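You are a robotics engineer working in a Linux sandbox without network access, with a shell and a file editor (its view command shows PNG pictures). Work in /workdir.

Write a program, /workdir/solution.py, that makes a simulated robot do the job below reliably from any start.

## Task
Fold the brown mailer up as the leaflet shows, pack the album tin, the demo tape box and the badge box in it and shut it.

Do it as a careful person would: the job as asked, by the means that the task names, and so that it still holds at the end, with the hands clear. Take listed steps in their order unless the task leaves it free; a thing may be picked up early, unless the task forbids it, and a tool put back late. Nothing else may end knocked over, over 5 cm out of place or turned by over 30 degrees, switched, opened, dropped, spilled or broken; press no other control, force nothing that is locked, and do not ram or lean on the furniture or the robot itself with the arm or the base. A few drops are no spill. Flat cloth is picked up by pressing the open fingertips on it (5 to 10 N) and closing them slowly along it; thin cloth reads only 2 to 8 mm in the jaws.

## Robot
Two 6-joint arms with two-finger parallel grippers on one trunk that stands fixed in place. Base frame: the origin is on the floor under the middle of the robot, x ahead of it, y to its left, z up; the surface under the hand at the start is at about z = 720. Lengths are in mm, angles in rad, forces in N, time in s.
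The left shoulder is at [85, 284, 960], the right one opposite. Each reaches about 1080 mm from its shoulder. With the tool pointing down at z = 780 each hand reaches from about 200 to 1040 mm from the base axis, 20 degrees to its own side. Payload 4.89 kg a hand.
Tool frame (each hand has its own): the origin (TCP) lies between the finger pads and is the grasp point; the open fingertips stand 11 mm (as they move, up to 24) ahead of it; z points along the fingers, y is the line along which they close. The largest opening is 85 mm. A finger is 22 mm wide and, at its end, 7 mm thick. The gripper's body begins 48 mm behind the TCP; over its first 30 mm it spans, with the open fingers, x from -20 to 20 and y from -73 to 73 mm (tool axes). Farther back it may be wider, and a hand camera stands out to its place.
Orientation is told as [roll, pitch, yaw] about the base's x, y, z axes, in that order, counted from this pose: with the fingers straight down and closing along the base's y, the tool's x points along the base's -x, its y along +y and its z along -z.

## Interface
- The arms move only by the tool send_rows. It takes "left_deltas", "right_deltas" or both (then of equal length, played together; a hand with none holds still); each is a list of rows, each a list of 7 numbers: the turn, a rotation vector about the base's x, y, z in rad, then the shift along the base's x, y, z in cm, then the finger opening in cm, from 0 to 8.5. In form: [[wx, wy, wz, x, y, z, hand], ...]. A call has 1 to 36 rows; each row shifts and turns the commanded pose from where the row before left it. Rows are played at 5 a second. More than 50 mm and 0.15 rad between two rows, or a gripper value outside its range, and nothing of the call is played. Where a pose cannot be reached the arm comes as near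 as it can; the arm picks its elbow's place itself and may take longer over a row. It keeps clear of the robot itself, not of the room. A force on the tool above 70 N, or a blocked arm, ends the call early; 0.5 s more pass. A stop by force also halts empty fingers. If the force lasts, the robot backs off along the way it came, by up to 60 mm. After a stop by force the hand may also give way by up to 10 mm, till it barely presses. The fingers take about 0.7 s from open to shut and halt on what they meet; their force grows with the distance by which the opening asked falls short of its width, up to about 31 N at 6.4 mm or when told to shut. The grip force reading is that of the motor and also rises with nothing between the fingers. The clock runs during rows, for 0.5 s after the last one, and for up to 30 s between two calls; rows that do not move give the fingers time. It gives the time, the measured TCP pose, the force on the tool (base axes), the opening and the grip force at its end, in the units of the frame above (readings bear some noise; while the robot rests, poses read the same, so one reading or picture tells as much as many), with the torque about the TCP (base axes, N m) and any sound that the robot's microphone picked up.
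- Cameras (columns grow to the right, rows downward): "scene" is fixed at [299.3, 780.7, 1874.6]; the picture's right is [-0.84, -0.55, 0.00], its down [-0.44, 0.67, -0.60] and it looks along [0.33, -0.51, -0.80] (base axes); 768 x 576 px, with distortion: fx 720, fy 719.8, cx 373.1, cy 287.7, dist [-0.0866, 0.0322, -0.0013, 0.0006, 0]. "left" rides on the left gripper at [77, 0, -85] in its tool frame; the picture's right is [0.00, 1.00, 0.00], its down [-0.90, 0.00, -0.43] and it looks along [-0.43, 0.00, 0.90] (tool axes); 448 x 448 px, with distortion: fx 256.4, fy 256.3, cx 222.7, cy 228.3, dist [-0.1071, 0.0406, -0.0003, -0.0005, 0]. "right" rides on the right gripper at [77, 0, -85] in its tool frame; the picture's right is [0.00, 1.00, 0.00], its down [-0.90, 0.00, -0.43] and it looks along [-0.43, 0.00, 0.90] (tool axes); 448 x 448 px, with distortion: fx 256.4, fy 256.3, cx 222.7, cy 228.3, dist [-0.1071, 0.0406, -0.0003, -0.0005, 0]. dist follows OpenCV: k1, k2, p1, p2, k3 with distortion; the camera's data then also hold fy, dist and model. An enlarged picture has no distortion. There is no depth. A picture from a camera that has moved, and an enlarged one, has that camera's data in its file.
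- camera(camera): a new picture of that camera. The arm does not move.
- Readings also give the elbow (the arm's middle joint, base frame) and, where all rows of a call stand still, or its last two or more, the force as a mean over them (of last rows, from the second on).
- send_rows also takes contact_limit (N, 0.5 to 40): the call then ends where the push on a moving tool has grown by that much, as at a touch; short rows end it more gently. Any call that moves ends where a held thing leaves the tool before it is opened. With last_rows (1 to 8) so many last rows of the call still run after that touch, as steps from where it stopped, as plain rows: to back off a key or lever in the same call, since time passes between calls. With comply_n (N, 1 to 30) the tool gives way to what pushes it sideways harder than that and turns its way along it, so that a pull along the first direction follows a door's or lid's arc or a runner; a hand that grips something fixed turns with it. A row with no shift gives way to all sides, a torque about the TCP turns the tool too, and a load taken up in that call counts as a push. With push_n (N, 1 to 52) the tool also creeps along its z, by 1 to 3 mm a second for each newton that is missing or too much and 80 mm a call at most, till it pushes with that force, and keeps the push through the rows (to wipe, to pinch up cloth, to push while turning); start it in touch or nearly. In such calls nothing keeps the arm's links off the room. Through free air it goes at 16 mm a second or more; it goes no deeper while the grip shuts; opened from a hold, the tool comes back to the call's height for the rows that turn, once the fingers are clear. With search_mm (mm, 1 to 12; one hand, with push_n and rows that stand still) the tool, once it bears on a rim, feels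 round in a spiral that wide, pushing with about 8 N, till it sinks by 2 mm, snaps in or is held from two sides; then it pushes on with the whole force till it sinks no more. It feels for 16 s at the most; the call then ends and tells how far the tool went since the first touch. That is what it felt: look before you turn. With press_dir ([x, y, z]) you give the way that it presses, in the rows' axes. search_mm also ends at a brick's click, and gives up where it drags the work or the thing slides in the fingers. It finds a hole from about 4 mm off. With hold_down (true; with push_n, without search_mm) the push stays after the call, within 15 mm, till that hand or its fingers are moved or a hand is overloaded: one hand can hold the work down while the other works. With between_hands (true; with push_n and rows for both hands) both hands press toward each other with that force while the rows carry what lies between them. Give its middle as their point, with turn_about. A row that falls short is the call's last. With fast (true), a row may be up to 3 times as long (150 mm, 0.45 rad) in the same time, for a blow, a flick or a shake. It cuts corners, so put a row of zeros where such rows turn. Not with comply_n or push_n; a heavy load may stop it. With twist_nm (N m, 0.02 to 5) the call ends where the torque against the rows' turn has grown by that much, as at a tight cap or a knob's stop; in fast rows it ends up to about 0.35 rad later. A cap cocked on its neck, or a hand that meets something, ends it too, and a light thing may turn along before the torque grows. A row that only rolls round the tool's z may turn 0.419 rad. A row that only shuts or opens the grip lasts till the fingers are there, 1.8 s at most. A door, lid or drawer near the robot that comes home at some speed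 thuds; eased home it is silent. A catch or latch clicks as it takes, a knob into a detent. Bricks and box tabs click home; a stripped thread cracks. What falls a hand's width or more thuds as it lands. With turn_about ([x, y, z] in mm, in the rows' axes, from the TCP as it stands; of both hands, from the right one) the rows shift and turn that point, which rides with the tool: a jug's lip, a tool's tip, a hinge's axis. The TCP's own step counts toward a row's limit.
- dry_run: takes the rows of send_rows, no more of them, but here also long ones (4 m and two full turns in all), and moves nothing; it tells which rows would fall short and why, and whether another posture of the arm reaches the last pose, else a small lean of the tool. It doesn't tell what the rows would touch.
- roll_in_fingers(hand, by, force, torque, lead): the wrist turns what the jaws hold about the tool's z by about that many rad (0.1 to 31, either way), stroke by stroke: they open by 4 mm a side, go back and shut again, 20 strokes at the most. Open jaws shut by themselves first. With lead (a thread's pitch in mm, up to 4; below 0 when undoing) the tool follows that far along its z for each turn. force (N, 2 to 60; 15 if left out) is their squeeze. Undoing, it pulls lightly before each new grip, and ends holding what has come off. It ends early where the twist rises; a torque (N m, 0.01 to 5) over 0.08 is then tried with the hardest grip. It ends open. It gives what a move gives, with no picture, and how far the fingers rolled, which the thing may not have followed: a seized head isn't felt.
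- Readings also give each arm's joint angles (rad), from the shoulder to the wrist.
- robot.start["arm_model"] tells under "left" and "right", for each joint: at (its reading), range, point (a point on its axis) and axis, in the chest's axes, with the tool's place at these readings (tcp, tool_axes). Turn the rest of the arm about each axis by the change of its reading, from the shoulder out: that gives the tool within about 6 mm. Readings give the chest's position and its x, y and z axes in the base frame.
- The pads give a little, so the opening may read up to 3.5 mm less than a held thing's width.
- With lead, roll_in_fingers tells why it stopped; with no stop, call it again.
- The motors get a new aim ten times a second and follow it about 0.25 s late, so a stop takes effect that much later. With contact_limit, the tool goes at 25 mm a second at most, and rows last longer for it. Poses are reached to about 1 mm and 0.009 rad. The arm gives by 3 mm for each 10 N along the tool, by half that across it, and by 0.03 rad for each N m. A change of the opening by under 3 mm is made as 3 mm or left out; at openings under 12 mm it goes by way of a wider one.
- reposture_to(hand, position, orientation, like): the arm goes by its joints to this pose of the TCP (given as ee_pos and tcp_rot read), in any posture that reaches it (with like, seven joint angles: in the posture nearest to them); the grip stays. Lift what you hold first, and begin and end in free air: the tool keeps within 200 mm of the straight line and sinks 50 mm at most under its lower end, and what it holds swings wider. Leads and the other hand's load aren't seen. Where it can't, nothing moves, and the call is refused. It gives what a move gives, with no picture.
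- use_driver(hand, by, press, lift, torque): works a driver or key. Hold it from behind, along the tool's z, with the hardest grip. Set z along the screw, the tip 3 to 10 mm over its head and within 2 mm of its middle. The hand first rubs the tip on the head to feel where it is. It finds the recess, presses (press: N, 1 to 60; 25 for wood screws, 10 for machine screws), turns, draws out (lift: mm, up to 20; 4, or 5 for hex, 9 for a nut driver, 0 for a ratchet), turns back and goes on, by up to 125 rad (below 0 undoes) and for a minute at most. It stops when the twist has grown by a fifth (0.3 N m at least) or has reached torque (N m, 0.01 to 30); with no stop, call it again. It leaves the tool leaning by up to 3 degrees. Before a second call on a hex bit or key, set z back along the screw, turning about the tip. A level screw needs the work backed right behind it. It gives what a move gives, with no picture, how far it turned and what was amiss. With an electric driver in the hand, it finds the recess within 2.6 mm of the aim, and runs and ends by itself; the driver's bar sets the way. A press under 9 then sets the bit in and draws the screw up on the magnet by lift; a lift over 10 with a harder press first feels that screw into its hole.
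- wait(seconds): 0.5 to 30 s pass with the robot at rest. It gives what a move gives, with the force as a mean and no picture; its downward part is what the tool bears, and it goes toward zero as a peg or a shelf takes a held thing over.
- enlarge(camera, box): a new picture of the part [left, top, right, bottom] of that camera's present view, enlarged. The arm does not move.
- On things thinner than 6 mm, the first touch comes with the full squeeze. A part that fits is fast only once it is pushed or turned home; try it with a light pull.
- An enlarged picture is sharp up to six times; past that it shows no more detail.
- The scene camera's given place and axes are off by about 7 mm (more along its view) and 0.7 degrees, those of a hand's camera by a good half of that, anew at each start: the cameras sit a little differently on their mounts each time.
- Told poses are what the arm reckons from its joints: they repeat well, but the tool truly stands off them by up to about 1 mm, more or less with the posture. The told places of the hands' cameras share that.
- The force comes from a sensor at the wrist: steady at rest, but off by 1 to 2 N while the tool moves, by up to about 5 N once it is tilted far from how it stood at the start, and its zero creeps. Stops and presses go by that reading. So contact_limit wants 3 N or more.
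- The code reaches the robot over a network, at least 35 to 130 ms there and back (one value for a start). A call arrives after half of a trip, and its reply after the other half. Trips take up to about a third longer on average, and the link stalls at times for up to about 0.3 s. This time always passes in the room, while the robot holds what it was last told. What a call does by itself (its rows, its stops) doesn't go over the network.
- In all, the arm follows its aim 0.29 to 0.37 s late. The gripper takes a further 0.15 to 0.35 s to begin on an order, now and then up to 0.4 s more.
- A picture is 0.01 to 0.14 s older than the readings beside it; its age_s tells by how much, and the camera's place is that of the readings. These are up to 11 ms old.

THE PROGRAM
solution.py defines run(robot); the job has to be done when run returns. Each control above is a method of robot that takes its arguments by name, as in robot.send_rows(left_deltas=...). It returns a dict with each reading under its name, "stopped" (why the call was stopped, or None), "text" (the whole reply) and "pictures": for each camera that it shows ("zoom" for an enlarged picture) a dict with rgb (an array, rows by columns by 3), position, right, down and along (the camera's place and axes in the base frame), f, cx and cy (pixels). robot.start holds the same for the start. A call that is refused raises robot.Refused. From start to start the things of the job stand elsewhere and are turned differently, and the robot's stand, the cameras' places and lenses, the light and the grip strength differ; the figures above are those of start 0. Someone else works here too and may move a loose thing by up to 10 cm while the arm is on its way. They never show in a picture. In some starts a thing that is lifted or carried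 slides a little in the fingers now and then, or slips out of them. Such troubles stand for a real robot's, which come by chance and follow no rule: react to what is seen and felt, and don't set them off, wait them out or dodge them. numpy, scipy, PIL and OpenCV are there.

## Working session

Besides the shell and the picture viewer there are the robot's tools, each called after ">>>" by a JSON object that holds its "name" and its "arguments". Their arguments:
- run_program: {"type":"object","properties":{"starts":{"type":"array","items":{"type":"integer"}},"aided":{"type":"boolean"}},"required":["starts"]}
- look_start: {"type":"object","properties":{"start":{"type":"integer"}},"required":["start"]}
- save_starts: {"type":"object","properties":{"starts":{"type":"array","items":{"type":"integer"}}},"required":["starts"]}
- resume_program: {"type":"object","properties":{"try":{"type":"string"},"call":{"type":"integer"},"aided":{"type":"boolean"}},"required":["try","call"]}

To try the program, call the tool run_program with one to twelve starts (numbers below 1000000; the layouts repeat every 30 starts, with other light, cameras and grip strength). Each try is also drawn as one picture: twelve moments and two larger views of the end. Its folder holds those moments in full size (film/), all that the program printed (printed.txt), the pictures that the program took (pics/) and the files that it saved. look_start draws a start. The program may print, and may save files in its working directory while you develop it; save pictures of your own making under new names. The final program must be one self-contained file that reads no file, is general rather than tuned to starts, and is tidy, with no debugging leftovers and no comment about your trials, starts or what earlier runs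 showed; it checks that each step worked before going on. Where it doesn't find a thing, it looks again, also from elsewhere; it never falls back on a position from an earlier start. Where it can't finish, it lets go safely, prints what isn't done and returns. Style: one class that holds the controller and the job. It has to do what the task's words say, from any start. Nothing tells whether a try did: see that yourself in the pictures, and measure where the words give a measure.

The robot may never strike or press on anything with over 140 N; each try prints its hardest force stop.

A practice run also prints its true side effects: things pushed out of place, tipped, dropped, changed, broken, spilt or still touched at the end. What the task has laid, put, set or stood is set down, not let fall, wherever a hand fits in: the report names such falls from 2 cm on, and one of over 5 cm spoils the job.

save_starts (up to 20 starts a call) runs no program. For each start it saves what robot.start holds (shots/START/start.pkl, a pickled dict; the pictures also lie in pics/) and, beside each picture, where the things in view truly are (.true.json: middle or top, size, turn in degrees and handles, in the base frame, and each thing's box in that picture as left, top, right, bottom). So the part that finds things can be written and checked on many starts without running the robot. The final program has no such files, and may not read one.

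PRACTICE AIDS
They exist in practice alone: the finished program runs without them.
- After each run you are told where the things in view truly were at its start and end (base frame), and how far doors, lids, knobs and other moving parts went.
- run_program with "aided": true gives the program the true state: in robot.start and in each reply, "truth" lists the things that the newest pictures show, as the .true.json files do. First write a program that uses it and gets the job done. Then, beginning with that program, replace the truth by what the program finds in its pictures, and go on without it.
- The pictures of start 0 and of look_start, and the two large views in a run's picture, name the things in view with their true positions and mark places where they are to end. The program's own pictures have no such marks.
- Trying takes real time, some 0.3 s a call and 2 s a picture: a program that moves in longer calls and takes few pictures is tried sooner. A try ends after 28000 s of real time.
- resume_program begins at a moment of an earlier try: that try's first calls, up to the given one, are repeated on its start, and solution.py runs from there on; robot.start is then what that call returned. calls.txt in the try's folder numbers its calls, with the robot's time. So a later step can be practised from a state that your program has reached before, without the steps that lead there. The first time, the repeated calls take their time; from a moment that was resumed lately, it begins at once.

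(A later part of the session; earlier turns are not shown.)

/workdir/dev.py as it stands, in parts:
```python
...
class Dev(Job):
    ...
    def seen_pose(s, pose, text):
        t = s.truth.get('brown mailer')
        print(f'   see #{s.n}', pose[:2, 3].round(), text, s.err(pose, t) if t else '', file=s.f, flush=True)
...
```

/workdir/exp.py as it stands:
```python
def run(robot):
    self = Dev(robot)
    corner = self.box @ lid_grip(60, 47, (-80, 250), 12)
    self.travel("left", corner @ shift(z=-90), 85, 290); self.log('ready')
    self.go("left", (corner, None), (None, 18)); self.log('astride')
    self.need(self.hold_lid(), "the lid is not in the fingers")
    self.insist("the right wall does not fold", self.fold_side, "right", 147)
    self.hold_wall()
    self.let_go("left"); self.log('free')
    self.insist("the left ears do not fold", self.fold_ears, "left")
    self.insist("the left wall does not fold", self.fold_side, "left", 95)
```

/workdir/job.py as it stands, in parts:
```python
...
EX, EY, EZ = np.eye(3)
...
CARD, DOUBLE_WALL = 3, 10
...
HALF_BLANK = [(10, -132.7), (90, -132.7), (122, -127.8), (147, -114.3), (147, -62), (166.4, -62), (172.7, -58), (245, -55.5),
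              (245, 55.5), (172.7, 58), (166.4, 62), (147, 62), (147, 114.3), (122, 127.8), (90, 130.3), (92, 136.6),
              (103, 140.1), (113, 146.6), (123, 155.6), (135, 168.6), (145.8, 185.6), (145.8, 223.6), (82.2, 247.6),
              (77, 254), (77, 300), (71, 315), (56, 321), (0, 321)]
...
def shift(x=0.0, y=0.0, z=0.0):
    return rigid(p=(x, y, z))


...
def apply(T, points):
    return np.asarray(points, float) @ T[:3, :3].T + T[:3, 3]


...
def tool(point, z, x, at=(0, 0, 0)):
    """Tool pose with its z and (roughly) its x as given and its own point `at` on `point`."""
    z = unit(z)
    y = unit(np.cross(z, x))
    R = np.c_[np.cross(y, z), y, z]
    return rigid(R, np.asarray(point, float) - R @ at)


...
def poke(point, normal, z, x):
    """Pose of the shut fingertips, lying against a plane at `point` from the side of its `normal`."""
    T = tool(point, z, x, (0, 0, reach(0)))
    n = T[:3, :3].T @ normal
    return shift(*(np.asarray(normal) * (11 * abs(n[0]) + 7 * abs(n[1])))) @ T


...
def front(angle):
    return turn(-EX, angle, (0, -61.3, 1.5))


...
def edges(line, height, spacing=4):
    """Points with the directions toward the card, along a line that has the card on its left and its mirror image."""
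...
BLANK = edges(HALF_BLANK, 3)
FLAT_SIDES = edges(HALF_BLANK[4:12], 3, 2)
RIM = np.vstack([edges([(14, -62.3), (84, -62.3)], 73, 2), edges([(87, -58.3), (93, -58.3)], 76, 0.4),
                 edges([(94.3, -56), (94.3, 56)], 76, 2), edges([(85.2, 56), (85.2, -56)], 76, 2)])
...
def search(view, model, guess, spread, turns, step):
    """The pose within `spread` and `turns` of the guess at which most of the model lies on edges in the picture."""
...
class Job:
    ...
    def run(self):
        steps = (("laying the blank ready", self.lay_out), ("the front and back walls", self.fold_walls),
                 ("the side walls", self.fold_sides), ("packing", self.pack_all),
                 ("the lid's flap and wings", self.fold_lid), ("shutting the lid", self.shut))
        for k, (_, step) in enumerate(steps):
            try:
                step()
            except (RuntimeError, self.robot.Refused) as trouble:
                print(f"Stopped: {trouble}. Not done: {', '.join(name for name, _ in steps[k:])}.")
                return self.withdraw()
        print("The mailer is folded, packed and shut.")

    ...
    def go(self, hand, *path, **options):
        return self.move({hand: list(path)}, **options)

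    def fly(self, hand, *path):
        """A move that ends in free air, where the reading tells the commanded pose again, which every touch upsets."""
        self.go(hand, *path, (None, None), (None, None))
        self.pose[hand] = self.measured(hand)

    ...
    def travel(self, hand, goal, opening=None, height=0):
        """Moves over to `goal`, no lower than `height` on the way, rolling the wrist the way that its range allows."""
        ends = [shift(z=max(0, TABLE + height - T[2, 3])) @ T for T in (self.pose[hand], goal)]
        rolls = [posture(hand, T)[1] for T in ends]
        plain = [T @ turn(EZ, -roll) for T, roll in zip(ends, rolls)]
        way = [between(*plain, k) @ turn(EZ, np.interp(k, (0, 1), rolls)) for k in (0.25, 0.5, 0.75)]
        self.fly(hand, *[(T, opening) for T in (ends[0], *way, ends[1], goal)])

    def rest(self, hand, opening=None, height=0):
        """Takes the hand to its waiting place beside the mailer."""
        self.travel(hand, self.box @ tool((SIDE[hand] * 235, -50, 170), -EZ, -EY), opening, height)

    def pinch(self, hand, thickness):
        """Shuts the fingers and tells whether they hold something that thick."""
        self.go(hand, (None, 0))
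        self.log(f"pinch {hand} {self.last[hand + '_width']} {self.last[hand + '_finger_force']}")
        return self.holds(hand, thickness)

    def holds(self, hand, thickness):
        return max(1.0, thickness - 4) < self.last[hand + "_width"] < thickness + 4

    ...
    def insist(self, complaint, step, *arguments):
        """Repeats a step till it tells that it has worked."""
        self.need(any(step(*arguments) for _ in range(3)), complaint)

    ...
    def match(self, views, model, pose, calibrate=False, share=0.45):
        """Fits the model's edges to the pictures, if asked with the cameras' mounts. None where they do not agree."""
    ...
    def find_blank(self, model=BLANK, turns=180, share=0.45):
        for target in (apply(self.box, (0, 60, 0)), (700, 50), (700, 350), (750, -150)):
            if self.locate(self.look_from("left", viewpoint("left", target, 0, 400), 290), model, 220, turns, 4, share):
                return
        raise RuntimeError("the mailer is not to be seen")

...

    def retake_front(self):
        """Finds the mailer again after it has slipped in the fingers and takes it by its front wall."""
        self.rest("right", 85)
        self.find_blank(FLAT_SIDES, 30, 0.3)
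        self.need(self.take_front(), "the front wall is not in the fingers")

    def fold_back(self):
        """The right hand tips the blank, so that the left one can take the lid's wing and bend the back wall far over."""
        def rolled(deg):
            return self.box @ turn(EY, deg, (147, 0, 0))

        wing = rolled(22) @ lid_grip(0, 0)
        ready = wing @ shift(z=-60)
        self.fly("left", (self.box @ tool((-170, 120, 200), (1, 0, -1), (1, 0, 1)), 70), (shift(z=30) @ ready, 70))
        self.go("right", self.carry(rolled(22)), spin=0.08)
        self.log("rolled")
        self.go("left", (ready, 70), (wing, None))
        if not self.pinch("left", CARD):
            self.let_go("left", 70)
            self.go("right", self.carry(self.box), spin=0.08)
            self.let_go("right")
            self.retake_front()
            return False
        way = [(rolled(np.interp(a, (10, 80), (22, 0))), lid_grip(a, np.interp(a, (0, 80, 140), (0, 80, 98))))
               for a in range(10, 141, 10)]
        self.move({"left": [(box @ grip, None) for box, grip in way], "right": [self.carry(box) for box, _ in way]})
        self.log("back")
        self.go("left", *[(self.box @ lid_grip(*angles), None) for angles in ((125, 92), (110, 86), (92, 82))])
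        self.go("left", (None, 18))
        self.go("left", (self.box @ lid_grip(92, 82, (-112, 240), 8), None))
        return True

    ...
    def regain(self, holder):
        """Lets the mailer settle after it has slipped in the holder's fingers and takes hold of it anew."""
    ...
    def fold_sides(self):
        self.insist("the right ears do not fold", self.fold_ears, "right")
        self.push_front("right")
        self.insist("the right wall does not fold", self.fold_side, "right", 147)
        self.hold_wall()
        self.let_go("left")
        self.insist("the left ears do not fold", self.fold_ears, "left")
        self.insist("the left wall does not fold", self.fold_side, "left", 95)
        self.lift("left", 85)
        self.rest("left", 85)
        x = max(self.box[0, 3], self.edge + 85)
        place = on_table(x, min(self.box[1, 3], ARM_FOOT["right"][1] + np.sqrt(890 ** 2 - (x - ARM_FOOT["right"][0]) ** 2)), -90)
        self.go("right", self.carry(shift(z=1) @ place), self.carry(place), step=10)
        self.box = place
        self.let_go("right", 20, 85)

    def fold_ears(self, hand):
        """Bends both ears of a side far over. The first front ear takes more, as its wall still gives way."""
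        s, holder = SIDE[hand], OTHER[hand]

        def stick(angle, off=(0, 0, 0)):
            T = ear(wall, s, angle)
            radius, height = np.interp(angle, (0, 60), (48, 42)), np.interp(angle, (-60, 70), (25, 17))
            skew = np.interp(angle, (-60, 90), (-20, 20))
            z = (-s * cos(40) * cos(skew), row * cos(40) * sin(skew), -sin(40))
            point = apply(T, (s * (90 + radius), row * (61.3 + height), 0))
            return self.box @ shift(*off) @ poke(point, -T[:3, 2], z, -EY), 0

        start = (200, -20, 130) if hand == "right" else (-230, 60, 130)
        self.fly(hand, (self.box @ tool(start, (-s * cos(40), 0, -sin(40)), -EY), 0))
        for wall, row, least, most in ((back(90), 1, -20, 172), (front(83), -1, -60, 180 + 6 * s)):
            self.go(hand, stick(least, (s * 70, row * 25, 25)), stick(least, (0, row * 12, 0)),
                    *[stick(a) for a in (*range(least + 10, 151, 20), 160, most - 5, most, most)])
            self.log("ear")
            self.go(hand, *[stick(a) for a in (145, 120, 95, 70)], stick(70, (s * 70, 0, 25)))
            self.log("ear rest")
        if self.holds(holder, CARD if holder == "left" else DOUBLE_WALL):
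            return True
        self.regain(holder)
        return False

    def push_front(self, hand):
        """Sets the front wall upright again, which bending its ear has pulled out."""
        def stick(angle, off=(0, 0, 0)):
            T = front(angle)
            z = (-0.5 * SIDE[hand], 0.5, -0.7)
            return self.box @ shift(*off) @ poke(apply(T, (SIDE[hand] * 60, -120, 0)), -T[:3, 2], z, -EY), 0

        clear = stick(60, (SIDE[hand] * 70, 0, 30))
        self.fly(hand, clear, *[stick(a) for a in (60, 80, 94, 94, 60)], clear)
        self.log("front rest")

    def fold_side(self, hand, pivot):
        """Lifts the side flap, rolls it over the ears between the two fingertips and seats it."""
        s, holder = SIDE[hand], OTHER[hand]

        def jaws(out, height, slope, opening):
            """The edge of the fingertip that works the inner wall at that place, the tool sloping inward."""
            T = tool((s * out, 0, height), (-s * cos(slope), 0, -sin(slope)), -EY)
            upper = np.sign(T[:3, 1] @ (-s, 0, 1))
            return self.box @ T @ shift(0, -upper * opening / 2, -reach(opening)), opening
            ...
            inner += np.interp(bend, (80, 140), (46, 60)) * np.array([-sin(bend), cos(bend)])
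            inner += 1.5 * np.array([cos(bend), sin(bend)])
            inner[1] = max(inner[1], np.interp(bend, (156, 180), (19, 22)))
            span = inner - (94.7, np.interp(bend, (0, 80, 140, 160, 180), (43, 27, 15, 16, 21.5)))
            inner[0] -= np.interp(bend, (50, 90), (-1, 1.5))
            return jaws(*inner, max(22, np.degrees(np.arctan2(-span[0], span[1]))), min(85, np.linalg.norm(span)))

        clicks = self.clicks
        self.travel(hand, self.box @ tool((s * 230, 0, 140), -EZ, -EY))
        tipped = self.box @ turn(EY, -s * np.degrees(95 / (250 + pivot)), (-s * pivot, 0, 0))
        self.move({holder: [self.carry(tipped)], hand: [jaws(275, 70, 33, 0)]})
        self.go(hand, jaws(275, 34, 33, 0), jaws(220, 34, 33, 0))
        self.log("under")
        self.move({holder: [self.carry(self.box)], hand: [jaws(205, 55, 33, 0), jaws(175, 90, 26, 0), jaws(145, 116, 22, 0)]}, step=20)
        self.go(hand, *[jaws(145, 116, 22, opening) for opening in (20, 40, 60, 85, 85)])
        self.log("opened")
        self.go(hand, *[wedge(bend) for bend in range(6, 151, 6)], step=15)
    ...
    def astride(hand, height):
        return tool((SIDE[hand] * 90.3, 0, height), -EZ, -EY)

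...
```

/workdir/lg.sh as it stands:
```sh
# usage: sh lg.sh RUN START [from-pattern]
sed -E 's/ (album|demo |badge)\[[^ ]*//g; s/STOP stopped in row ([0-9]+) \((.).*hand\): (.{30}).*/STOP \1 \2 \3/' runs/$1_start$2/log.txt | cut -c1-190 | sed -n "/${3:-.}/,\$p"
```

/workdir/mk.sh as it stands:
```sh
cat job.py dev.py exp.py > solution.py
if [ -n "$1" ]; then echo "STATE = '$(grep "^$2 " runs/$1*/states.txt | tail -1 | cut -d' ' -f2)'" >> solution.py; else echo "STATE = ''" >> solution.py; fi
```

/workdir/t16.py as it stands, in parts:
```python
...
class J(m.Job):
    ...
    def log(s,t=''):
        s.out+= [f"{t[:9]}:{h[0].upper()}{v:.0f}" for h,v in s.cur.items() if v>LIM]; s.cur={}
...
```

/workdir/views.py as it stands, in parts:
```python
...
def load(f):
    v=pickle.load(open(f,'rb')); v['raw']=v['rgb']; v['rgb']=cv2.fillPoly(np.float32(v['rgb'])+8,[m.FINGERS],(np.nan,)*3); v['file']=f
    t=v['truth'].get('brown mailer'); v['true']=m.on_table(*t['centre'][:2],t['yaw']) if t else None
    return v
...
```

View /workdir/tmp/m.png

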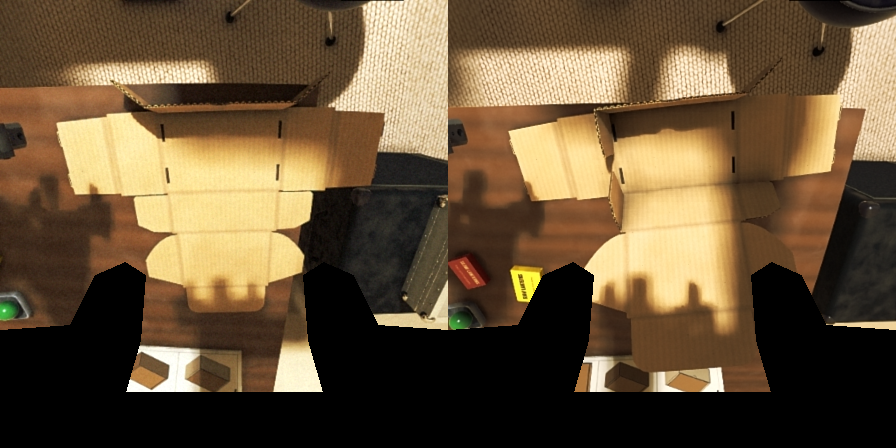

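>>> {"name": "resume_program", "arguments": {"try": "051_start2", "call": 88, "aided": true}}

```text
start 2: the program ran to its end; ended at 343 s after 50 calls; force stops 0; side effects: band box right side is still touched; band box right inner is still touched; picture: runs/052_start2/film.png
truly, at the start (base frame, mm): brown mailer middle [718.0, 122.0, 721.0], turned -77.0 degrees; album tin middle [668.0, -172.0, 728.0], turned 34.0 degrees; brown mailer inside top [722.0, 123.0, 723.0], turned -77.0 degrees; demo tape box middle [915.0, -23.0, 728.0], turned 175.0 degrees; badge box middle [886.0, -139.0, 728.0], turned 17.0 degrees; brown mailer left front ear middle [598.0, 216.0, 721.0], turned to -0.0 degrees (shut 90.0, open 0.0); brown mailer front wall middle [622.0, 101.0, 721.0], turned to 0.0 degrees (shut 90.0, open 0.0); brown mailer left outer wall middle [690.0, 249.0, 721.0], turned to 0.0 degrees (shut 90.0, open 0.0); red-dot key middle [728.0, -255.0, 730.0], turned -87.0 degrees; brown mailer left wall top middle [681.0, 288.0, 721.0], turned to 0.0 degrees (shut 90.0, open 0.0); brown mailer left inner wall middle [672.0, 326.0, 721.0], turned to 0.0 degrees (shut 90.0, open 0.0); brown mailer right front ear middle [649.0, -14.0, 721.0], turned to -0.0 degrees (shut 90.0, open 0.0); black-dot key middle [723.0, -320.0, 730.0], turned -92.0 degrees; sharp key middle [693.0, -400.0, 736.0], turned -87.0 degrees; brown mailer right inner wall middle [763.0, -82.0, 721.0], turned to 0.0 degrees (shut 90.0, open 0.0); brown mailer right wall top middle [755.0, -44.0, 721.0], turned to 0.0 degrees (shut 90.0, open 0.0)
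truly, at the end (base frame, mm): brown mailer middle [662.0, 256.0, 722.0], turned -83.0 degrees; album tin middle [668.0, -172.0, 728.0], turned 34.0 degrees; brown mailer inside top [666.0, 256.0, 724.0], turned -83.0 degrees; demo tape box middle [915.0, -23.0, 728.0], turned 175.0 degrees; badge box middle [886.0, -139.0, 728.0], turned 17.0 degrees; brown mailer right inner wall middle [673.0, 169.0, 760.0], turned to 94.0 degrees (shut 90.0, open 0.0); brown mailer left inner wall middle [652.0, 341.0, 759.0], turned to 89.4 degrees (shut 90.0, open 0.0); brown mailer right outer wall middle [674.0, 163.0, 759.0], turned to 89.7 degrees (shut 90.0, open 0.0); brown mailer left outer wall middle [651.0, 349.0, 758.0], turned to 89.6 degrees (shut 90.0, open 0.0); brown mailer left wall top middle [651.0, 345.0, 795.0], turned to 90.0 degrees (shut 90.0, open 0.0); brown mailer right wall top middle [673.0, 166.0, 796.0], turned to 86.4 degrees (shut 90.0, open 0.0); brown mailer left front ear middle [617.0, 341.0, 757.0], turned to 89.5 degrees (shut 90.0, open 0.0); brown mailer right back ear middle [707.0, 171.0, 758.0], turned to 89.5 degrees (shut 90.0, open 0.0); brown mailer right front ear middle [639.0, 162.0, 758.0], turned to 89.5 degrees (shut 90.0, open 0.0); brown mailer left back ear middle [685.0, 349.0, 757.0], turned to 89.5 degrees (shut 90.0, open 0.0); brown mailer front wall middle [600.0, 248.0, 758.0], turned to 88.8 degrees (shut 90.0, open 0.0)
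truly, parts that move: brown mailer left front ear turns from 90 (shut) to 0 (open) degrees: -0 at the start, -78.8 to 172 on the way, 89.5 at the end; brown mailer front wall turns from 90 (shut) to 0 (open) degrees: 0 at the start, 0 to 161.8 on the way, 88.8 at the end; brown mailer left outer wall turns from 90 (shut) to 0 (open) degrees: 0 at the start, 0 to 90.3 on the way, 89.6 at the end; brown mailer left wall top turns from 90 (shut) to 0 (open) degrees: 0 at the start, 0 to 99.5 on the way, 90 at the end; brown mailer left inner wall turns from 90 (shut) to 0 (open) degrees: 0 at the start, 0 to 108.3 on the way, 89.4 at the end; brown mailer right front ear turns from 90 (shut) to 0 (open) degrees: -0 at the start, -78.8 to 171.6 on the way, 89.5 at the end; brown mailer right inner wall turns from 90 (shut) to 0 (open) degrees: 0 at the start, 0 to 101.6 on the way, 94 at the end; brown mailer right wall top turns from 90 (shut) to 0 (open) degrees: 0 at the start, 0 to 95.3 on the way, 86.4 at the end
```

```bash
cd /workdir; sh lg.sh 052 2
```

```text
#89 ready t236 LF[-0,-3,-2] M[-2,0,2],-83,0 B=55
#90 astride t239 LF[-0,-3,-1] M[-2,0,2],-83,0 lbe=-1 B=58
#92 pinch left 3.2 26.8 t242 LF[0,-2,-2] M[-2,0,6],-83,4 F=88 lid=-10 B=88
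#95 level t246 LF[-0,-2,-1] M[-2,0,2],-83,0 lid=-9 F=84 B=91
#98 under t254 LF[2,-3,5] Lerr3 RF[-3,-1,2] M[-8,-1,37],-82,13
#100 opened t258 LF[-1,-3,-1] RF[-3,-1,2] M[-4,-3,2],-83,0 Ri=5 Rt=5 Ro=62 lid=-8 B=90
#101 bend 150 t266 LF[-1,-3,-1] M[-3,-3,2],-83,0 Ro=90 Ri=56 rbe=90 Rt=93 rfe=90
#102 bend 160 t267 M[-3,-3,2],-83,0 Ri=67 Rt=95 F=85
#103 bend 170 t269 LF[1,-2,-1] RF[-3,1,1] Rw21.9 M[-1,-2,2],-83,0 Ri=82 Rt=85
   STOP 4 r the held thing left the tool; 
#105 bend 180 t273 LF[0,-3,-1] M[-1,-3,2],-83,0 Ri=100 Rt=80
   | heard: click, click
#106 pinch right 10.0 31.6 t275 LF[2,-3,-0] Rw10.0 M[-1,-3,2],-82,0
#110 palm t281 LF[2,-2,-4] RF[4,-8,28] Rerr16 Rw9.2 M[-1,-2,2],-82,0 Ri=99 Rt=81 F=88
   STOP 5 r the force on the tool changed 
#112 palm open t284 LF[-1,-3,-2] M[-2,-2,2],-82,0 Ri=93 Rt=87
#113 seated t286 LF[0,-3,-2] M[-1,-2,2],-82,0
#114 pinch right 9.5 32.2 t288 LF[2,-3,-1] RF[-2,0,-0] Rw9.5 M[0,-2,2],-82,0 Ri=94
#116 free t290 LF[-1,-3,-2] Rw9.5 M[1,-1,2],-83,0 lid=-12
#118 ear t298 LF[-2,-3,-1] Rw9.2 M[2,-0,2],-83,0 lbe=170 Lt=1 lw=2
#119 ear rest t300 LF[-2,-3,-1] Rw9.2 M[2,-0,2],-83,0 Li=1 lbe=88
#120 ear t306 Rw9.5 M[1,-1,2],-83,0 lfe=172
#121 ear rest t307 Rw9.2 M[1,-1,2],-83,0 lfe=90
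#124 under t314 Rw9.2 M[5,-1,28],-83,15
#126 opened t318 LF[-2,-2,-2] Rw9.2 M[-0,-0,4],-83,1 Lt=5 Li=5 Lo=63
#127 bend 150 t325 LF[-4,-0,3] RF[4,-0,0] Rw9.2 M[2,-0,2],-83,0 Li=50 Lo=90 Lt=100 lbe=90
#128 bend 160 t326 LF[-3,-0,1] RF[3,-0,-0] Rw9.2 M[1,-0,2],-83,0 Li=61
#129 bend 170 t329 Rw9.2 M[1,-0,2],-83,0 Li=84 Lo=89 Lt=84
#130 bend 180 t331 Lw11.6 Rw9.2 M[1,-0,3],-83,0 Li=108 Lt=70
#131 pinch left 9.5 31.7 t332 LF[-1,0,-3] Lerr2 Lw9.5 Rw9.2 M[1,-0,3],-83,1 Li=103 Lt=77 B=89
   | heard: click, click
#135 palm t338 LF[1,-9,34] Lerr14 Lw9.2 RF[-1,3,-0] Rw9.2 M[1,-0,2],-83,0 Li=100 Lt=81
   STOP 5 l the force on the tool changed 
#137 palm open t341 LF[1,-1,2] Rw9.2 M[1,-0,2],-83,0 Li=89 Lt=90
#138 seated t342 Rw9.2 M[-0,-0,2],-83,0
```

```bash
cd /workdir; cat views.py; cat > t17.py <<'E'
import pickle,numpy as np,importlib.util,cv2,sys
sp=importlib.util.spec_from_file_location('job','job.py'); m=importlib.util.module_from_spec(sp); sp.loader.exec_module(m)
def st(run,n):
    L=[l for l in open(f'runs/{run}/states.txt') if int(l.split()[0])<=n]; return pickle.loads(bytes.fromhex(L[-1].split()[1]))
ims=[]
for run,n in (('051_start1',60),('051_start2',85)):
    v=pickle.load(open(f'runs/{run}/view_{n:03d}.pkl','rb')); S=st(run,n); img=v['rgb'].copy()
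    v['rgb']=cv2.fillPoly(np.float32(v['rgb'])+8,[m.FINGERS],(np.nan,)*3)
    j=m.Job.__new__(m.Job); j.mount=S['mount']; j.box=S['box']; j.seen_pose=lambda p,t:print(p[:2,3].round(1),np.degrees(np.arctan2(p[1,0],p[0,0])).round(1),t)
    g=m.search(v,m.FLAT_SIDES,j.box,220,30,4); j.seen_pose(g,'search')
    for k in range(3): g=j.match([v],m.FLAT_SIDES,g,share=0.2)
    P=m.apply(g,m.FLAT_SIDES[:,0]); q=(P-v['place'])@v['axes'].T; xy=q[:,:2]/q[:,2:]; r2=(xy**2).sum(1,keepdims=True); px=xy*(1+v['dist'][0]*r2+v['dist'][1]*r2**2)*v['f']+(v['cx'],v['cy'])
    img=cv2.resize(img,None,fx=2,fy=2)
    for p in px[::3]: cv2.circle(img,tuple(np.int32(p*2+1)),1,(0,0,255),-1)
    ims.append(img[150:450])
cv2.imwrite('tmp/m.png',np.vstack(ims)[:,:,::-1])
E
python3 t17.py
```

```text
import glob,pickle,cv2,numpy as np,job as m
def load(f):
    v=pickle.load(open(f,'rb')); v['raw']=v['rgb']; v['rgb']=cv2.fillPoly(np.float32(v['rgb'])+8,[m.FINGERS],(np.nan,)*3); v['file']=f
    t=v['truth'].get('brown mailer'); v['true']=m.on_table(*t['centre'][:2],t['yaw']) if t else None
    return v
def views(pat,caller):
    return [v for v in map(load,sorted(glob.glob(f'runs/{pat}/view_*.pkl'))) if caller in v['caller'][:2]]
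def top(v,T,h,x=(-130,130),y=(-100,100),k=2):
    X,Y=np.meshgrid(np.arange(x[0],x[1],1/k),np.arange(y[1],y[0],-1/k)); P=m.apply(T,np.dstack([X,Y,np.full(X.shape,h)]))
    return np.nan_to_num(np.dstack([m.sample(dict(v,rgb=v['rgb'][...,[c]*3]),P) for c in (2,1,0)])).clip(0,255).astype(np.uint8)
def mont(ims,cols,name='tmp/m.png'):
    ims=list(ims); ims+=[ims[0]*0]*(-len(ims)%cols); cv2.imwrite(name,np.vstack([np.hstack(ims[i:i+cols]) for i in range(0,len(ims),cols)]))
[656.7 253.1] -91.6 search
[655.4 250.7] -91.4 [122]/[302]
[655.7 250.8] -91.5 [119]/[302]
[655.7 250.8] -91.5 [119]/[302]
[663.5 256.6] -83.0 search
[662.1 255.6] -82.8 [258]/[302]
[662.1 255.6] -82.8 [252]/[302]
[662.1 255.6] -82.8 [262]/[302]
```

View /workdir/tmp/m.png

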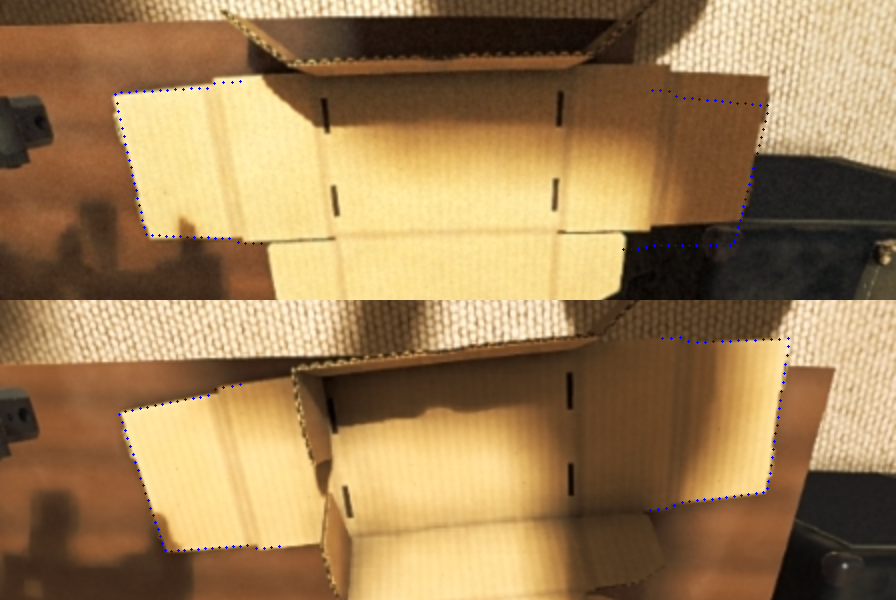

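```bash
cd /workdir; python3 - <<'E'
s=open('job.py').read()
def rep(a,b,n=1):
    global s
    assert s.count(a)==n,(a,s.count(a))
    s=s.replace(a,b)
rep("FLAT_SIDES = edges(HALF_BLANK[4:12], 3, 2)\n","FLAT_BEHIND_FRONT = edges(HALF_BLANK[4:], 3)\nFLAT_SIDES = edges(HALF_BLANK[4:12], 3, 2)\n")
rep('''    def retake_front(self):
        """Finds the mailer again after it has slipped in the fingers and takes it by its front wall."""
        self.rest("right", 85)
        self.find_blank(FLAT_SIDES, 30, 0.3)
''','''    def retake_front(self, flat_part):
        """Finds the mailer again after it has slipped in the fingers and takes it by its front wall."""
        self.rest("right", 85)
        self.find_blank(flat_part, 30, 0.3)
''')
rep('''            self.retake_front()
            return False''','''            self.retake_front(FLAT_BEHIND_FRONT)
            return False''')
rep("        self.retake_front()\n","        self.retake_front(FLAT_SIDES)\n")
rep('''        self.insist("the right ears do not fold", self.fold_ears, "right")
        self.push_front("right")
''','''        self.insist("the right ears do not fold", self.fold_ears, "right")
''')
rep('''        if self.holds(holder, CARD if holder == "left" else DOUBLE_WALL):
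            return True
        self.regain(holder)
        return False
''','''        if hand == "right":
            self.push_front()
        if self.holds(holder, CARD if holder == "left" else DOUBLE_WALL) and self.feel_ears(hand):
            return True
        self.regain(holder)
        return False
''')
a=s.index("    def push_front(self, hand):"); b=s.index("    def fold_side(self, hand, pivot):")
s=s[:a]+'''    def push_front(self):
        """Sets the front wall upright again, which bending its first ear has pulled out."""
        def stick(angle, off=(0, 0, 0)):
            T = front(angle)
            return self.box @ shift(*off) @ poke(apply(T, (60, -120, 0)), -T[:3, 2], (-0.5, 0.5, -0.7), -EY), 0

        clear = stick(60, (70, 0, 30))
        self.fly("right", clear, *[stick(a) for a in (60, 80, 94, 94, 60)], clear)
        self.log("front rest")

    def feel_ears(self, hand):
        """Whether the jaws find both ears of a side standing where its wall is to come."""
        self.travel(hand, self.box @ shift(y=-17) @ self.astride(hand, 120), 40, 120)
        found = []
        for y in (-17, 15):
            self.go(hand, (self.box @ shift(y=y) @ self.astride(hand, 62), None))
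            found.append(self.pinch(hand, CARD))
            self.go(hand, (None, 40), (None, None))
        self.fly(hand, (self.box @ self.astride(hand, 130), None))
        self.log("felt")
        return all(found)

'''+s[b:]
rep('''self.travel(hand, self.box @ tool((s * 230, 0, 140), -EZ, -EY))''','''self.travel(hand, self.box @ tool((s * 230, 0, 140), -EZ, -EY), 0)''')
rep('''            except (RuntimeError, self.robot.Refused) as trouble:
                print(f"Stopped''','''            except Exception as trouble:
                print(f"Stopped''')
open('job.py','w').write(s)
E
cp exp_full.py exp.py; sh mk.sh; python3 t16.py 800 | grep : ; python3 mock.py 17 x 598;  python3 mock.py 0 x; python3 - <<'E'
import geo,numpy as np,job as m
ang=dict(F=87,B=90,lid=-8,rfe=88,rbe=89,lfe=-38)
for y in (-17,15):
    for z in (62,120,130):
      for w in (40,3):
        T=m.shift(y=y)@m.Job.astride('right',z); print(y,z,w,geo.clear(T[:3,3],T[:3,:3],w,ang,lim=15))
ang=dict(F=88,B=90,lid=-12,rfe=90,rbe=90,lfe=89,lbe=89,Ro=90,Rt=87,Ri=93)
for y in (-17,15):
        T=m.shift(y=y)@m.Job.astride('left',62); print(y,geo.clear(T[:3,3],T[:3,:3],40,ang,lim=15))
E
```

```text
678 295 -93.5 rolled:L813 pinch lef:L812
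678 335 -86.5 pinch rig:R815 felt:R814 under:R812 palm:R802 palm open:R802 seated:R803 opened:R803
678 335 -93.5 rolled:L828 pinch lef:L827 pinch rig:R806 felt:R805 under:R805
665 295 -93.5 rolled:L801
665 335 -86.5 pinch rig:R806 felt:R805 under:R804
665 335 -93.5 rolled:L816 pinch lef:L815
652 335 -93.5 rolled:L804 pinch lef:L803
649 335 -93.5 rolled:L801 pinch lef:L800
front        t91 Rz=-16 grip=15 
The mailer is folded, packed and shut.
box [683. 216.] t 511
front        t90 grip=15 
The mailer is folded, packed and shut.
box [630. 255.] t 507
-17 62 40 {}
-17 62 3 {'rfe': (-1.7, 'pad-'), 'rbe': (8.8, 'pad-')}
-17 120 40 {}
-17 120 3 {}
-17 130 40 {}
-17 130 3 {}
15 62 40 {'lid': (3.0, 'blk'), 'tk': (14.4, 'blk'), 'rw': (3.0, 'blk')}
15 62 3 {'lid': (3.0, 'blk'), 'tk': (14.4, 'blk'), 'rfe': (8.7, 'pad-'), 'rbe': (-0.7, 'pad-'), 'rw': (3.0, 'blk')}
15 120 40 {'lid': (11.0, 'blk'), 'tk': (11.6, 'blk'), 'rw': (11.1, 'blk')}
15 120 3 {'lid': (11.0, 'blk'), 'tk': (11.6, 'blk'), 'rw': (11.1, 'blk')}
15 130 40 {'lid': (13.3, 'blk'), 'tk': (12.5, 'blk')}
15 130 3 {'lid': (13.3, 'blk'), 'tk': (12.5, 'blk')}
-17 {}
15 {'lid': (7.0, 'blk'), 'lw': (7.0, 'blk')}
```

```bash
cd /workdir; sed -i 's/for y in (-17, 15):/for y in (-17, 12):/; s/self.astride(hand, 120), 40, 120)/self.astride(hand, 105), 40, 105)/; s/self.astride(hand, 130), None))/self.astride(hand, 110), None))/' job.py; sh mk.sh; python3 mock.py 17 x 598; cp job.py job_053.py
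```

```text
front        t91 Rz=-16 grip=15 
The mailer is folded, packed and shut.
box [683. 216.] t 510
```

>>> {"name": "run_program", "arguments": {"starts": [34,36,37,38,39,40,41,43,44,46], "aided": true}}

```text
start 34: the program ran to its end; ended at 644 s after 276 calls; force stops 0; side effects: none; picture: runs/053_start34/film.png
truly, at the start (base frame, mm): brown mailer middle [765.0, 160.0, 721.0], turned -5.0 degrees; album tin middle [691.0, -99.0, 728.0], turned 98.0 degrees; brown mailer inside top [766.0, 164.0, 723.0], turned -5.0 degrees; demo tape box middle [591.0, -99.0, 728.0], turned 79.0 degrees; badge box middle [718.0, -232.0, 728.0], turned -16.0 degrees; brown mailer left back ear middle [658.0, 267.0, 721.0], turned to 0.0 degrees (shut 90.0, open 0.0); brown mailer left lid wing middle [675.0, 364.0, 721.0], turned to 0.0 degrees (shut 90.0, open 0.0); brown mailer left outer wall middle [636.0, 172.0, 721.0], turned to -0.0 degrees (shut 90.0, open 0.0); brown mailer left wall top middle [596.0, 176.0, 721.0], turned to 0.0 degrees (shut 90.0, open 0.0); brown mailer back wall middle [775.0, 258.0, 721.0], turned to -0.0 degrees (shut 90.0, open 0.0); brown mailer left inner wall middle [557.0, 180.0, 721.0], turned to 0.0 degrees (shut 90.0, open 0.0); red-dot key middle [678.0, -305.0, 730.0], turned -87.0 degrees; brown mailer lid middle [784.0, 354.0, 721.0], turned to -0.0 degrees (shut 90.0, open 0.0); black-dot key middle [673.0, -370.0, 730.0], turned -92.0 degrees; brown mailer left front ear middle [639.0, 75.0, 721.0], turned to -0.0 degrees (shut 90.0, open 0.0); brown mailer tuck flap middle [793.0, 446.0, 721.0], turned to -0.0 degrees (shut 90.0, open 0.0)
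truly, at the end (base frame, mm): brown mailer middle [654.0, 254.0, 721.0], turned -91.0 degrees; brown mailer right wall top middle [652.0, 164.0, 795.0], turned to 87.3 degrees (shut 90.0, open 0.0); brown mailer right front ear middle [618.0, 165.0, 757.0], turned to 89.5 degrees (shut 90.0, open 0.0); brown mailer right outer wall middle [652.0, 161.0, 758.0], turned to 89.6 degrees (shut 90.0, open 0.0); brown mailer right lid wing middle [653.0, 173.0, 766.0], turned to 90.7 degrees (shut 90.0, open 0.0); brown mailer right inner wall middle [652.0, 168.0, 759.0], turned to 92.2 degrees (shut 90.0, open 0.0); brown mailer lid middle [654.0, 254.0, 794.0], turned to 90.0 degrees (shut 90.0, open 0.0); brown mailer left wall top middle [655.0, 345.0, 795.0], turned to 89.9 degrees (shut 90.0, open 0.0); brown mailer back wall middle [714.0, 253.0, 758.0], turned to 90.9 degrees (shut 90.0, open 0.0); brown mailer left lid wing middle [656.0, 336.0, 766.0], turned to 90.2 degrees (shut 90.0, open 0.0); brown mailer left inner wall middle [655.0, 341.0, 759.0], turned to 89.5 degrees (shut 90.0, open 0.0); brown mailer tuck flap middle [595.0, 255.0, 759.0], turned to 89.7 degrees (shut 90.0, open 0.0); brown mailer front wall middle [592.0, 255.0, 758.0], turned to 89.3 degrees (shut 90.0, open 0.0); brown mailer left outer wall middle [655.0, 348.0, 758.0], turned to 89.6 degrees (shut 90.0, open 0.0); red-dot key middle [678.0, -305.0, 730.0], turned -87.0 degrees; black-dot key middle [673.0, -370.0, 730.0], turned -92.0 degrees
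truly, parts that move: brown mailer left back ear turns from 90 (shut) to 0 (open) degrees: 0 at the start, -1.5 to 172 on the way, 89.6 at the end; brown mailer left lid wing turns from 90 (shut) to 0 (open) degrees: 0 at the start, -1 to 172 on the way, 90.2 at the end; brown mailer left outer wall turns from 90 (shut) to 0 (open) degrees: -0 at the start, -0 to 90.3 on the way, 89.6 at the end; brown mailer left wall top turns from 90 (shut) to 0 (open) degrees: 0 at the start, 0 to 99.7 on the way, 89.9 at the end; brown mailer back wall turns from 90 (shut) to 0 (open) degrees: -0 at the start, -0.1 to 136.4 on the way, 90.9 at the end; brown mailer left inner wall turns from 90 (shut) to 0 (open) degrees: 0 at the start, 0 to 104.9 on the way, 89.5 at the end; brown mailer lid turns from 90 (shut) to 0 (open) degrees: -0 at the start, -37.1 to 90 on the way, 90 at the end; brown mailer left front ear turns from 90 (shut) to 0 (open) degrees: -0 at the start, -78.8 to 168.2 on the way, 89.5 at the end
The mailer is folded, packed and shut.

start 36: the program ran to its end; ended at 632 s after 267 calls; force stops 0; side effects: none; picture: runs/053_start36/film.png
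truly, at the start (base frame, mm): brown mailer middle [713.0, 245.0, 721.0], turned -69.0 degrees; album tin middle [710.0, -147.0, 728.0], turned 95.0 degrees; brown mailer inside top [716.0, 246.0, 723.0], turned -69.0 degrees; demo tape box middle [806.0, -167.0, 728.0], turned 41.0 degrees; badge box middle [918.0, 10.0, 728.0], turned 178.0 degrees; brown mailer left outer wall middle [667.0, 367.0, 721.0], turned to 0.0 degrees (shut 90.0, open 0.0); brown mailer left wall top middle [652.0, 404.0, 721.0], turned to 0.0 degrees (shut 90.0, open 0.0); brown mailer left front ear middle [581.0, 321.0, 721.0], turned to -0.0 degrees (shut 90.0, open 0.0); brown mailer left inner wall middle [639.0, 441.0, 721.0], turned to 0.0 degrees (shut 90.0, open 0.0); brown mailer left back ear middle [761.0, 389.0, 721.0], turned to 0.0 degrees (shut 90.0, open 0.0); brown mailer front wall middle [621.0, 210.0, 721.0], turned to 0.0 degrees (shut 90.0, open 0.0); brown mailer back wall middle [804.0, 280.0, 721.0], turned to -0.0 degrees (shut 90.0, open 0.0); red-dot key middle [728.0, -255.0, 730.0], turned -87.0 degrees; brown mailer left lid wing middle [856.0, 416.0, 721.0], turned to 0.0 degrees (shut 90.0, open 0.0); black-dot key middle [723.0, -320.0, 730.0], turned -92.0 degrees; brown mailer right front ear middle [664.0, 101.0, 721.0], turned to -0.0 degrees (shut 90.0, open 0.0)
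truly, at the end (base frame, mm): brown mailer middle [700.0, 216.0, 721.0], turned -92.0 degrees; brown mailer right wall top middle [697.0, 126.0, 795.0], turned to 86.9 degrees (shut 90.0, open 0.0); brown mailer right front ear middle [662.0, 127.0, 757.0], turned to 89.5 degrees (shut 90.0, open 0.0); brown mailer right outer wall middle [697.0, 123.0, 758.0], turned to 89.6 degrees (shut 90.0, open 0.0); brown mailer right lid wing middle [697.0, 135.0, 767.0], turned to 90.8 degrees (shut 90.0, open 0.0); brown mailer right inner wall middle [697.0, 130.0, 759.0], turned to 92.5 degrees (shut 90.0, open 0.0); brown mailer lid middle [700.0, 216.0, 794.0], turned to 89.4 degrees (shut 90.0, open 0.0); brown mailer left wall top middle [704.0, 306.0, 795.0], turned to 89.7 degrees (shut 90.0, open 0.0); brown mailer back wall middle [761.0, 214.0, 758.0], turned to 91.0 degrees (shut 90.0, open 0.0); brown mailer left lid wing middle [704.0, 298.0, 767.0], turned to 90.5 degrees (shut 90.0, open 0.0); brown mailer left inner wall middle [704.0, 302.0, 759.0], turned to 89.8 degrees (shut 90.0, open 0.0); brown mailer tuck flap middle [641.0, 218.0, 761.0], turned to 90.3 degrees (shut 90.0, open 0.0); brown mailer left outer wall middle [704.0, 310.0, 758.0], turned to 89.6 degrees (shut 90.0, open 0.0); brown mailer front wall middle [638.0, 219.0, 758.0], turned to 89.3 degrees (shut 90.0, open 0.0); red-dot key middle [728.0, -255.0, 730.0], turned -87.0 degrees; black-dot key middle [723.0, -320.0, 730.0], turned -92.0 degrees
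truly, parts that move: brown mailer left outer wall turns from 90 (shut) to 0 (open) degrees: 0 at the start, 0 to 90.3 on the way, 89.6 at the end; brown mailer left wall top turns from 90 (shut) to 0 (open) degrees: 0 at the start, 0 to 99.7 on the way, 89.7 at the end; brown mailer left front ear turns from 90 (shut) to 0 (open) degrees: -0 at the start, -78.8 to 167.2 on the way, 89.5 at the end; brown mailer left inner wall turns from 90 (shut) to 0 (open) degrees: 0 at the start, 0 to 105.5 on the way, 89.8 at the end; brown mailer left back ear turns from 90 (shut) to 0 (open) degrees: 0 at the start, -1.4 to 172 on the way, 89.6 at the end; brown mailer front wall turns from 90 (shut) to 0 (open) degrees: 0 at the start, 0 to 161.7 on the way, 89.3 at the end; brown mailer back wall turns from 90 (shut) to 0 (open) degrees: -0 at the start, -0 to 135.7 on the way, 91 at the end; brown mailer left lid wing turns from 90 (shut) to 0 (open) degrees: 0 at the start, -0.3 to 172 on the way, 90.5 at the end
The mailer is folded, packed and shut.

start 37: the program ran to its end; ended at 628 s after 267 calls; force stops 0; side effects: none; picture: runs/053_start37/film.png
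truly, at the start (base frame, mm): brown mailer middle [710.0, 274.0, 721.0], turned -140.0 degrees; album tin middle [654.0, -95.0, 728.0], turned 14.0 degrees; brown mailer inside top [713.0, 271.0, 723.0], turned -140.0 degrees; demo tape box middle [962.0, -28.0, 728.0], turned -23.0 degrees; badge box middle [862.0, -130.0, 728.0], turned 20.0 degrees; brown mailer front wall middle [648.0, 349.0, 721.0], turned to 0.0 degrees (shut 90.0, open 0.0); brown mailer right front ear middle [558.0, 274.0, 721.0], turned to -0.0 degrees (shut 90.0, open 0.0); brown mailer right outer wall middle [610.0, 191.0, 721.0], turned to -0.0 degrees (shut 90.0, open 0.0); brown mailer left front ear middle [740.0, 423.0, 721.0], turned to -0.0 degrees (shut 90.0, open 0.0); brown mailer right wall top middle [579.0, 166.0, 721.0], turned to 0.0 degrees (shut 90.0, open 0.0); brown mailer back wall middle [773.0, 198.0, 721.0], turned to -0.0 degrees (shut 90.0, open 0.0); brown mailer left outer wall middle [811.0, 357.0, 721.0], turned to 0.0 degrees (shut 90.0, open 0.0); brown mailer right inner wall middle [549.0, 141.0, 721.0], turned to 0.0 degrees (shut 90.0, open 0.0); brown mailer right back ear middle [681.0, 124.0, 721.0], turned to 0.0 degrees (shut 90.0, open 0.0); brown mailer left wall top middle [841.0, 382.0, 721.0], turned to 0.0 degrees (shut 90.0, open 0.0); brown mailer left back ear middle [863.0, 274.0, 721.0], turned to 0.0 degrees (shut 90.0, open 0.0)
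truly, at the end (base frame, mm): brown mailer right wall top middle [656.0, 166.0, 795.0], turned to 85.5 degrees (shut 90.0, open 0.0); brown mailer right front ear middle [622.0, 168.0, 757.0], turned to 89.6 degrees (shut 90.0, open 0.0); brown mailer right outer wall middle [656.0, 163.0, 758.0], turned to 89.6 degrees (shut 90.0, open 0.0); brown mailer right lid wing middle [658.0, 175.0, 766.0], turned to 90.8 degrees (shut 90.0, open 0.0); brown mailer right inner wall middle [657.0, 170.0, 759.0], turned to 94.0 degrees (shut 90.0, open 0.0); brown mailer lid middle [660.0, 256.0, 793.0], turned to 90.4 degrees (shut 90.0, open 0.0); brown mailer left wall top middle [663.0, 346.0, 795.0], turned to 89.1 degrees (shut 90.0, open 0.0); brown mailer back wall middle [721.0, 254.0, 758.0], turned to 90.9 degrees (shut 90.0, open 0.0); brown mailer left lid wing middle [664.0, 338.0, 766.0], turned to 90.0 degrees (shut 90.0, open 0.0); brown mailer left inner wall middle [663.0, 343.0, 759.0], turned to 90.3 degrees (shut 90.0, open 0.0); brown mailer tuck flap middle [601.0, 259.0, 759.0], turned to 89.3 degrees (shut 90.0, open 0.0); brown mailer front wall middle [598.0, 259.0, 758.0], turned to 89.3 degrees (shut 90.0, open 0.0); brown mailer left outer wall middle [663.0, 350.0, 758.0], turned to 89.6 degrees (shut 90.0, open 0.0); red-dot key middle [678.0, -305.0, 730.0], turned -87.0 degrees; black-dot key middle [673.0, -370.0, 730.0], turned -92.0 degrees; purple-dot key middle [848.0, -305.0, 730.0], turned -88.0 degrees
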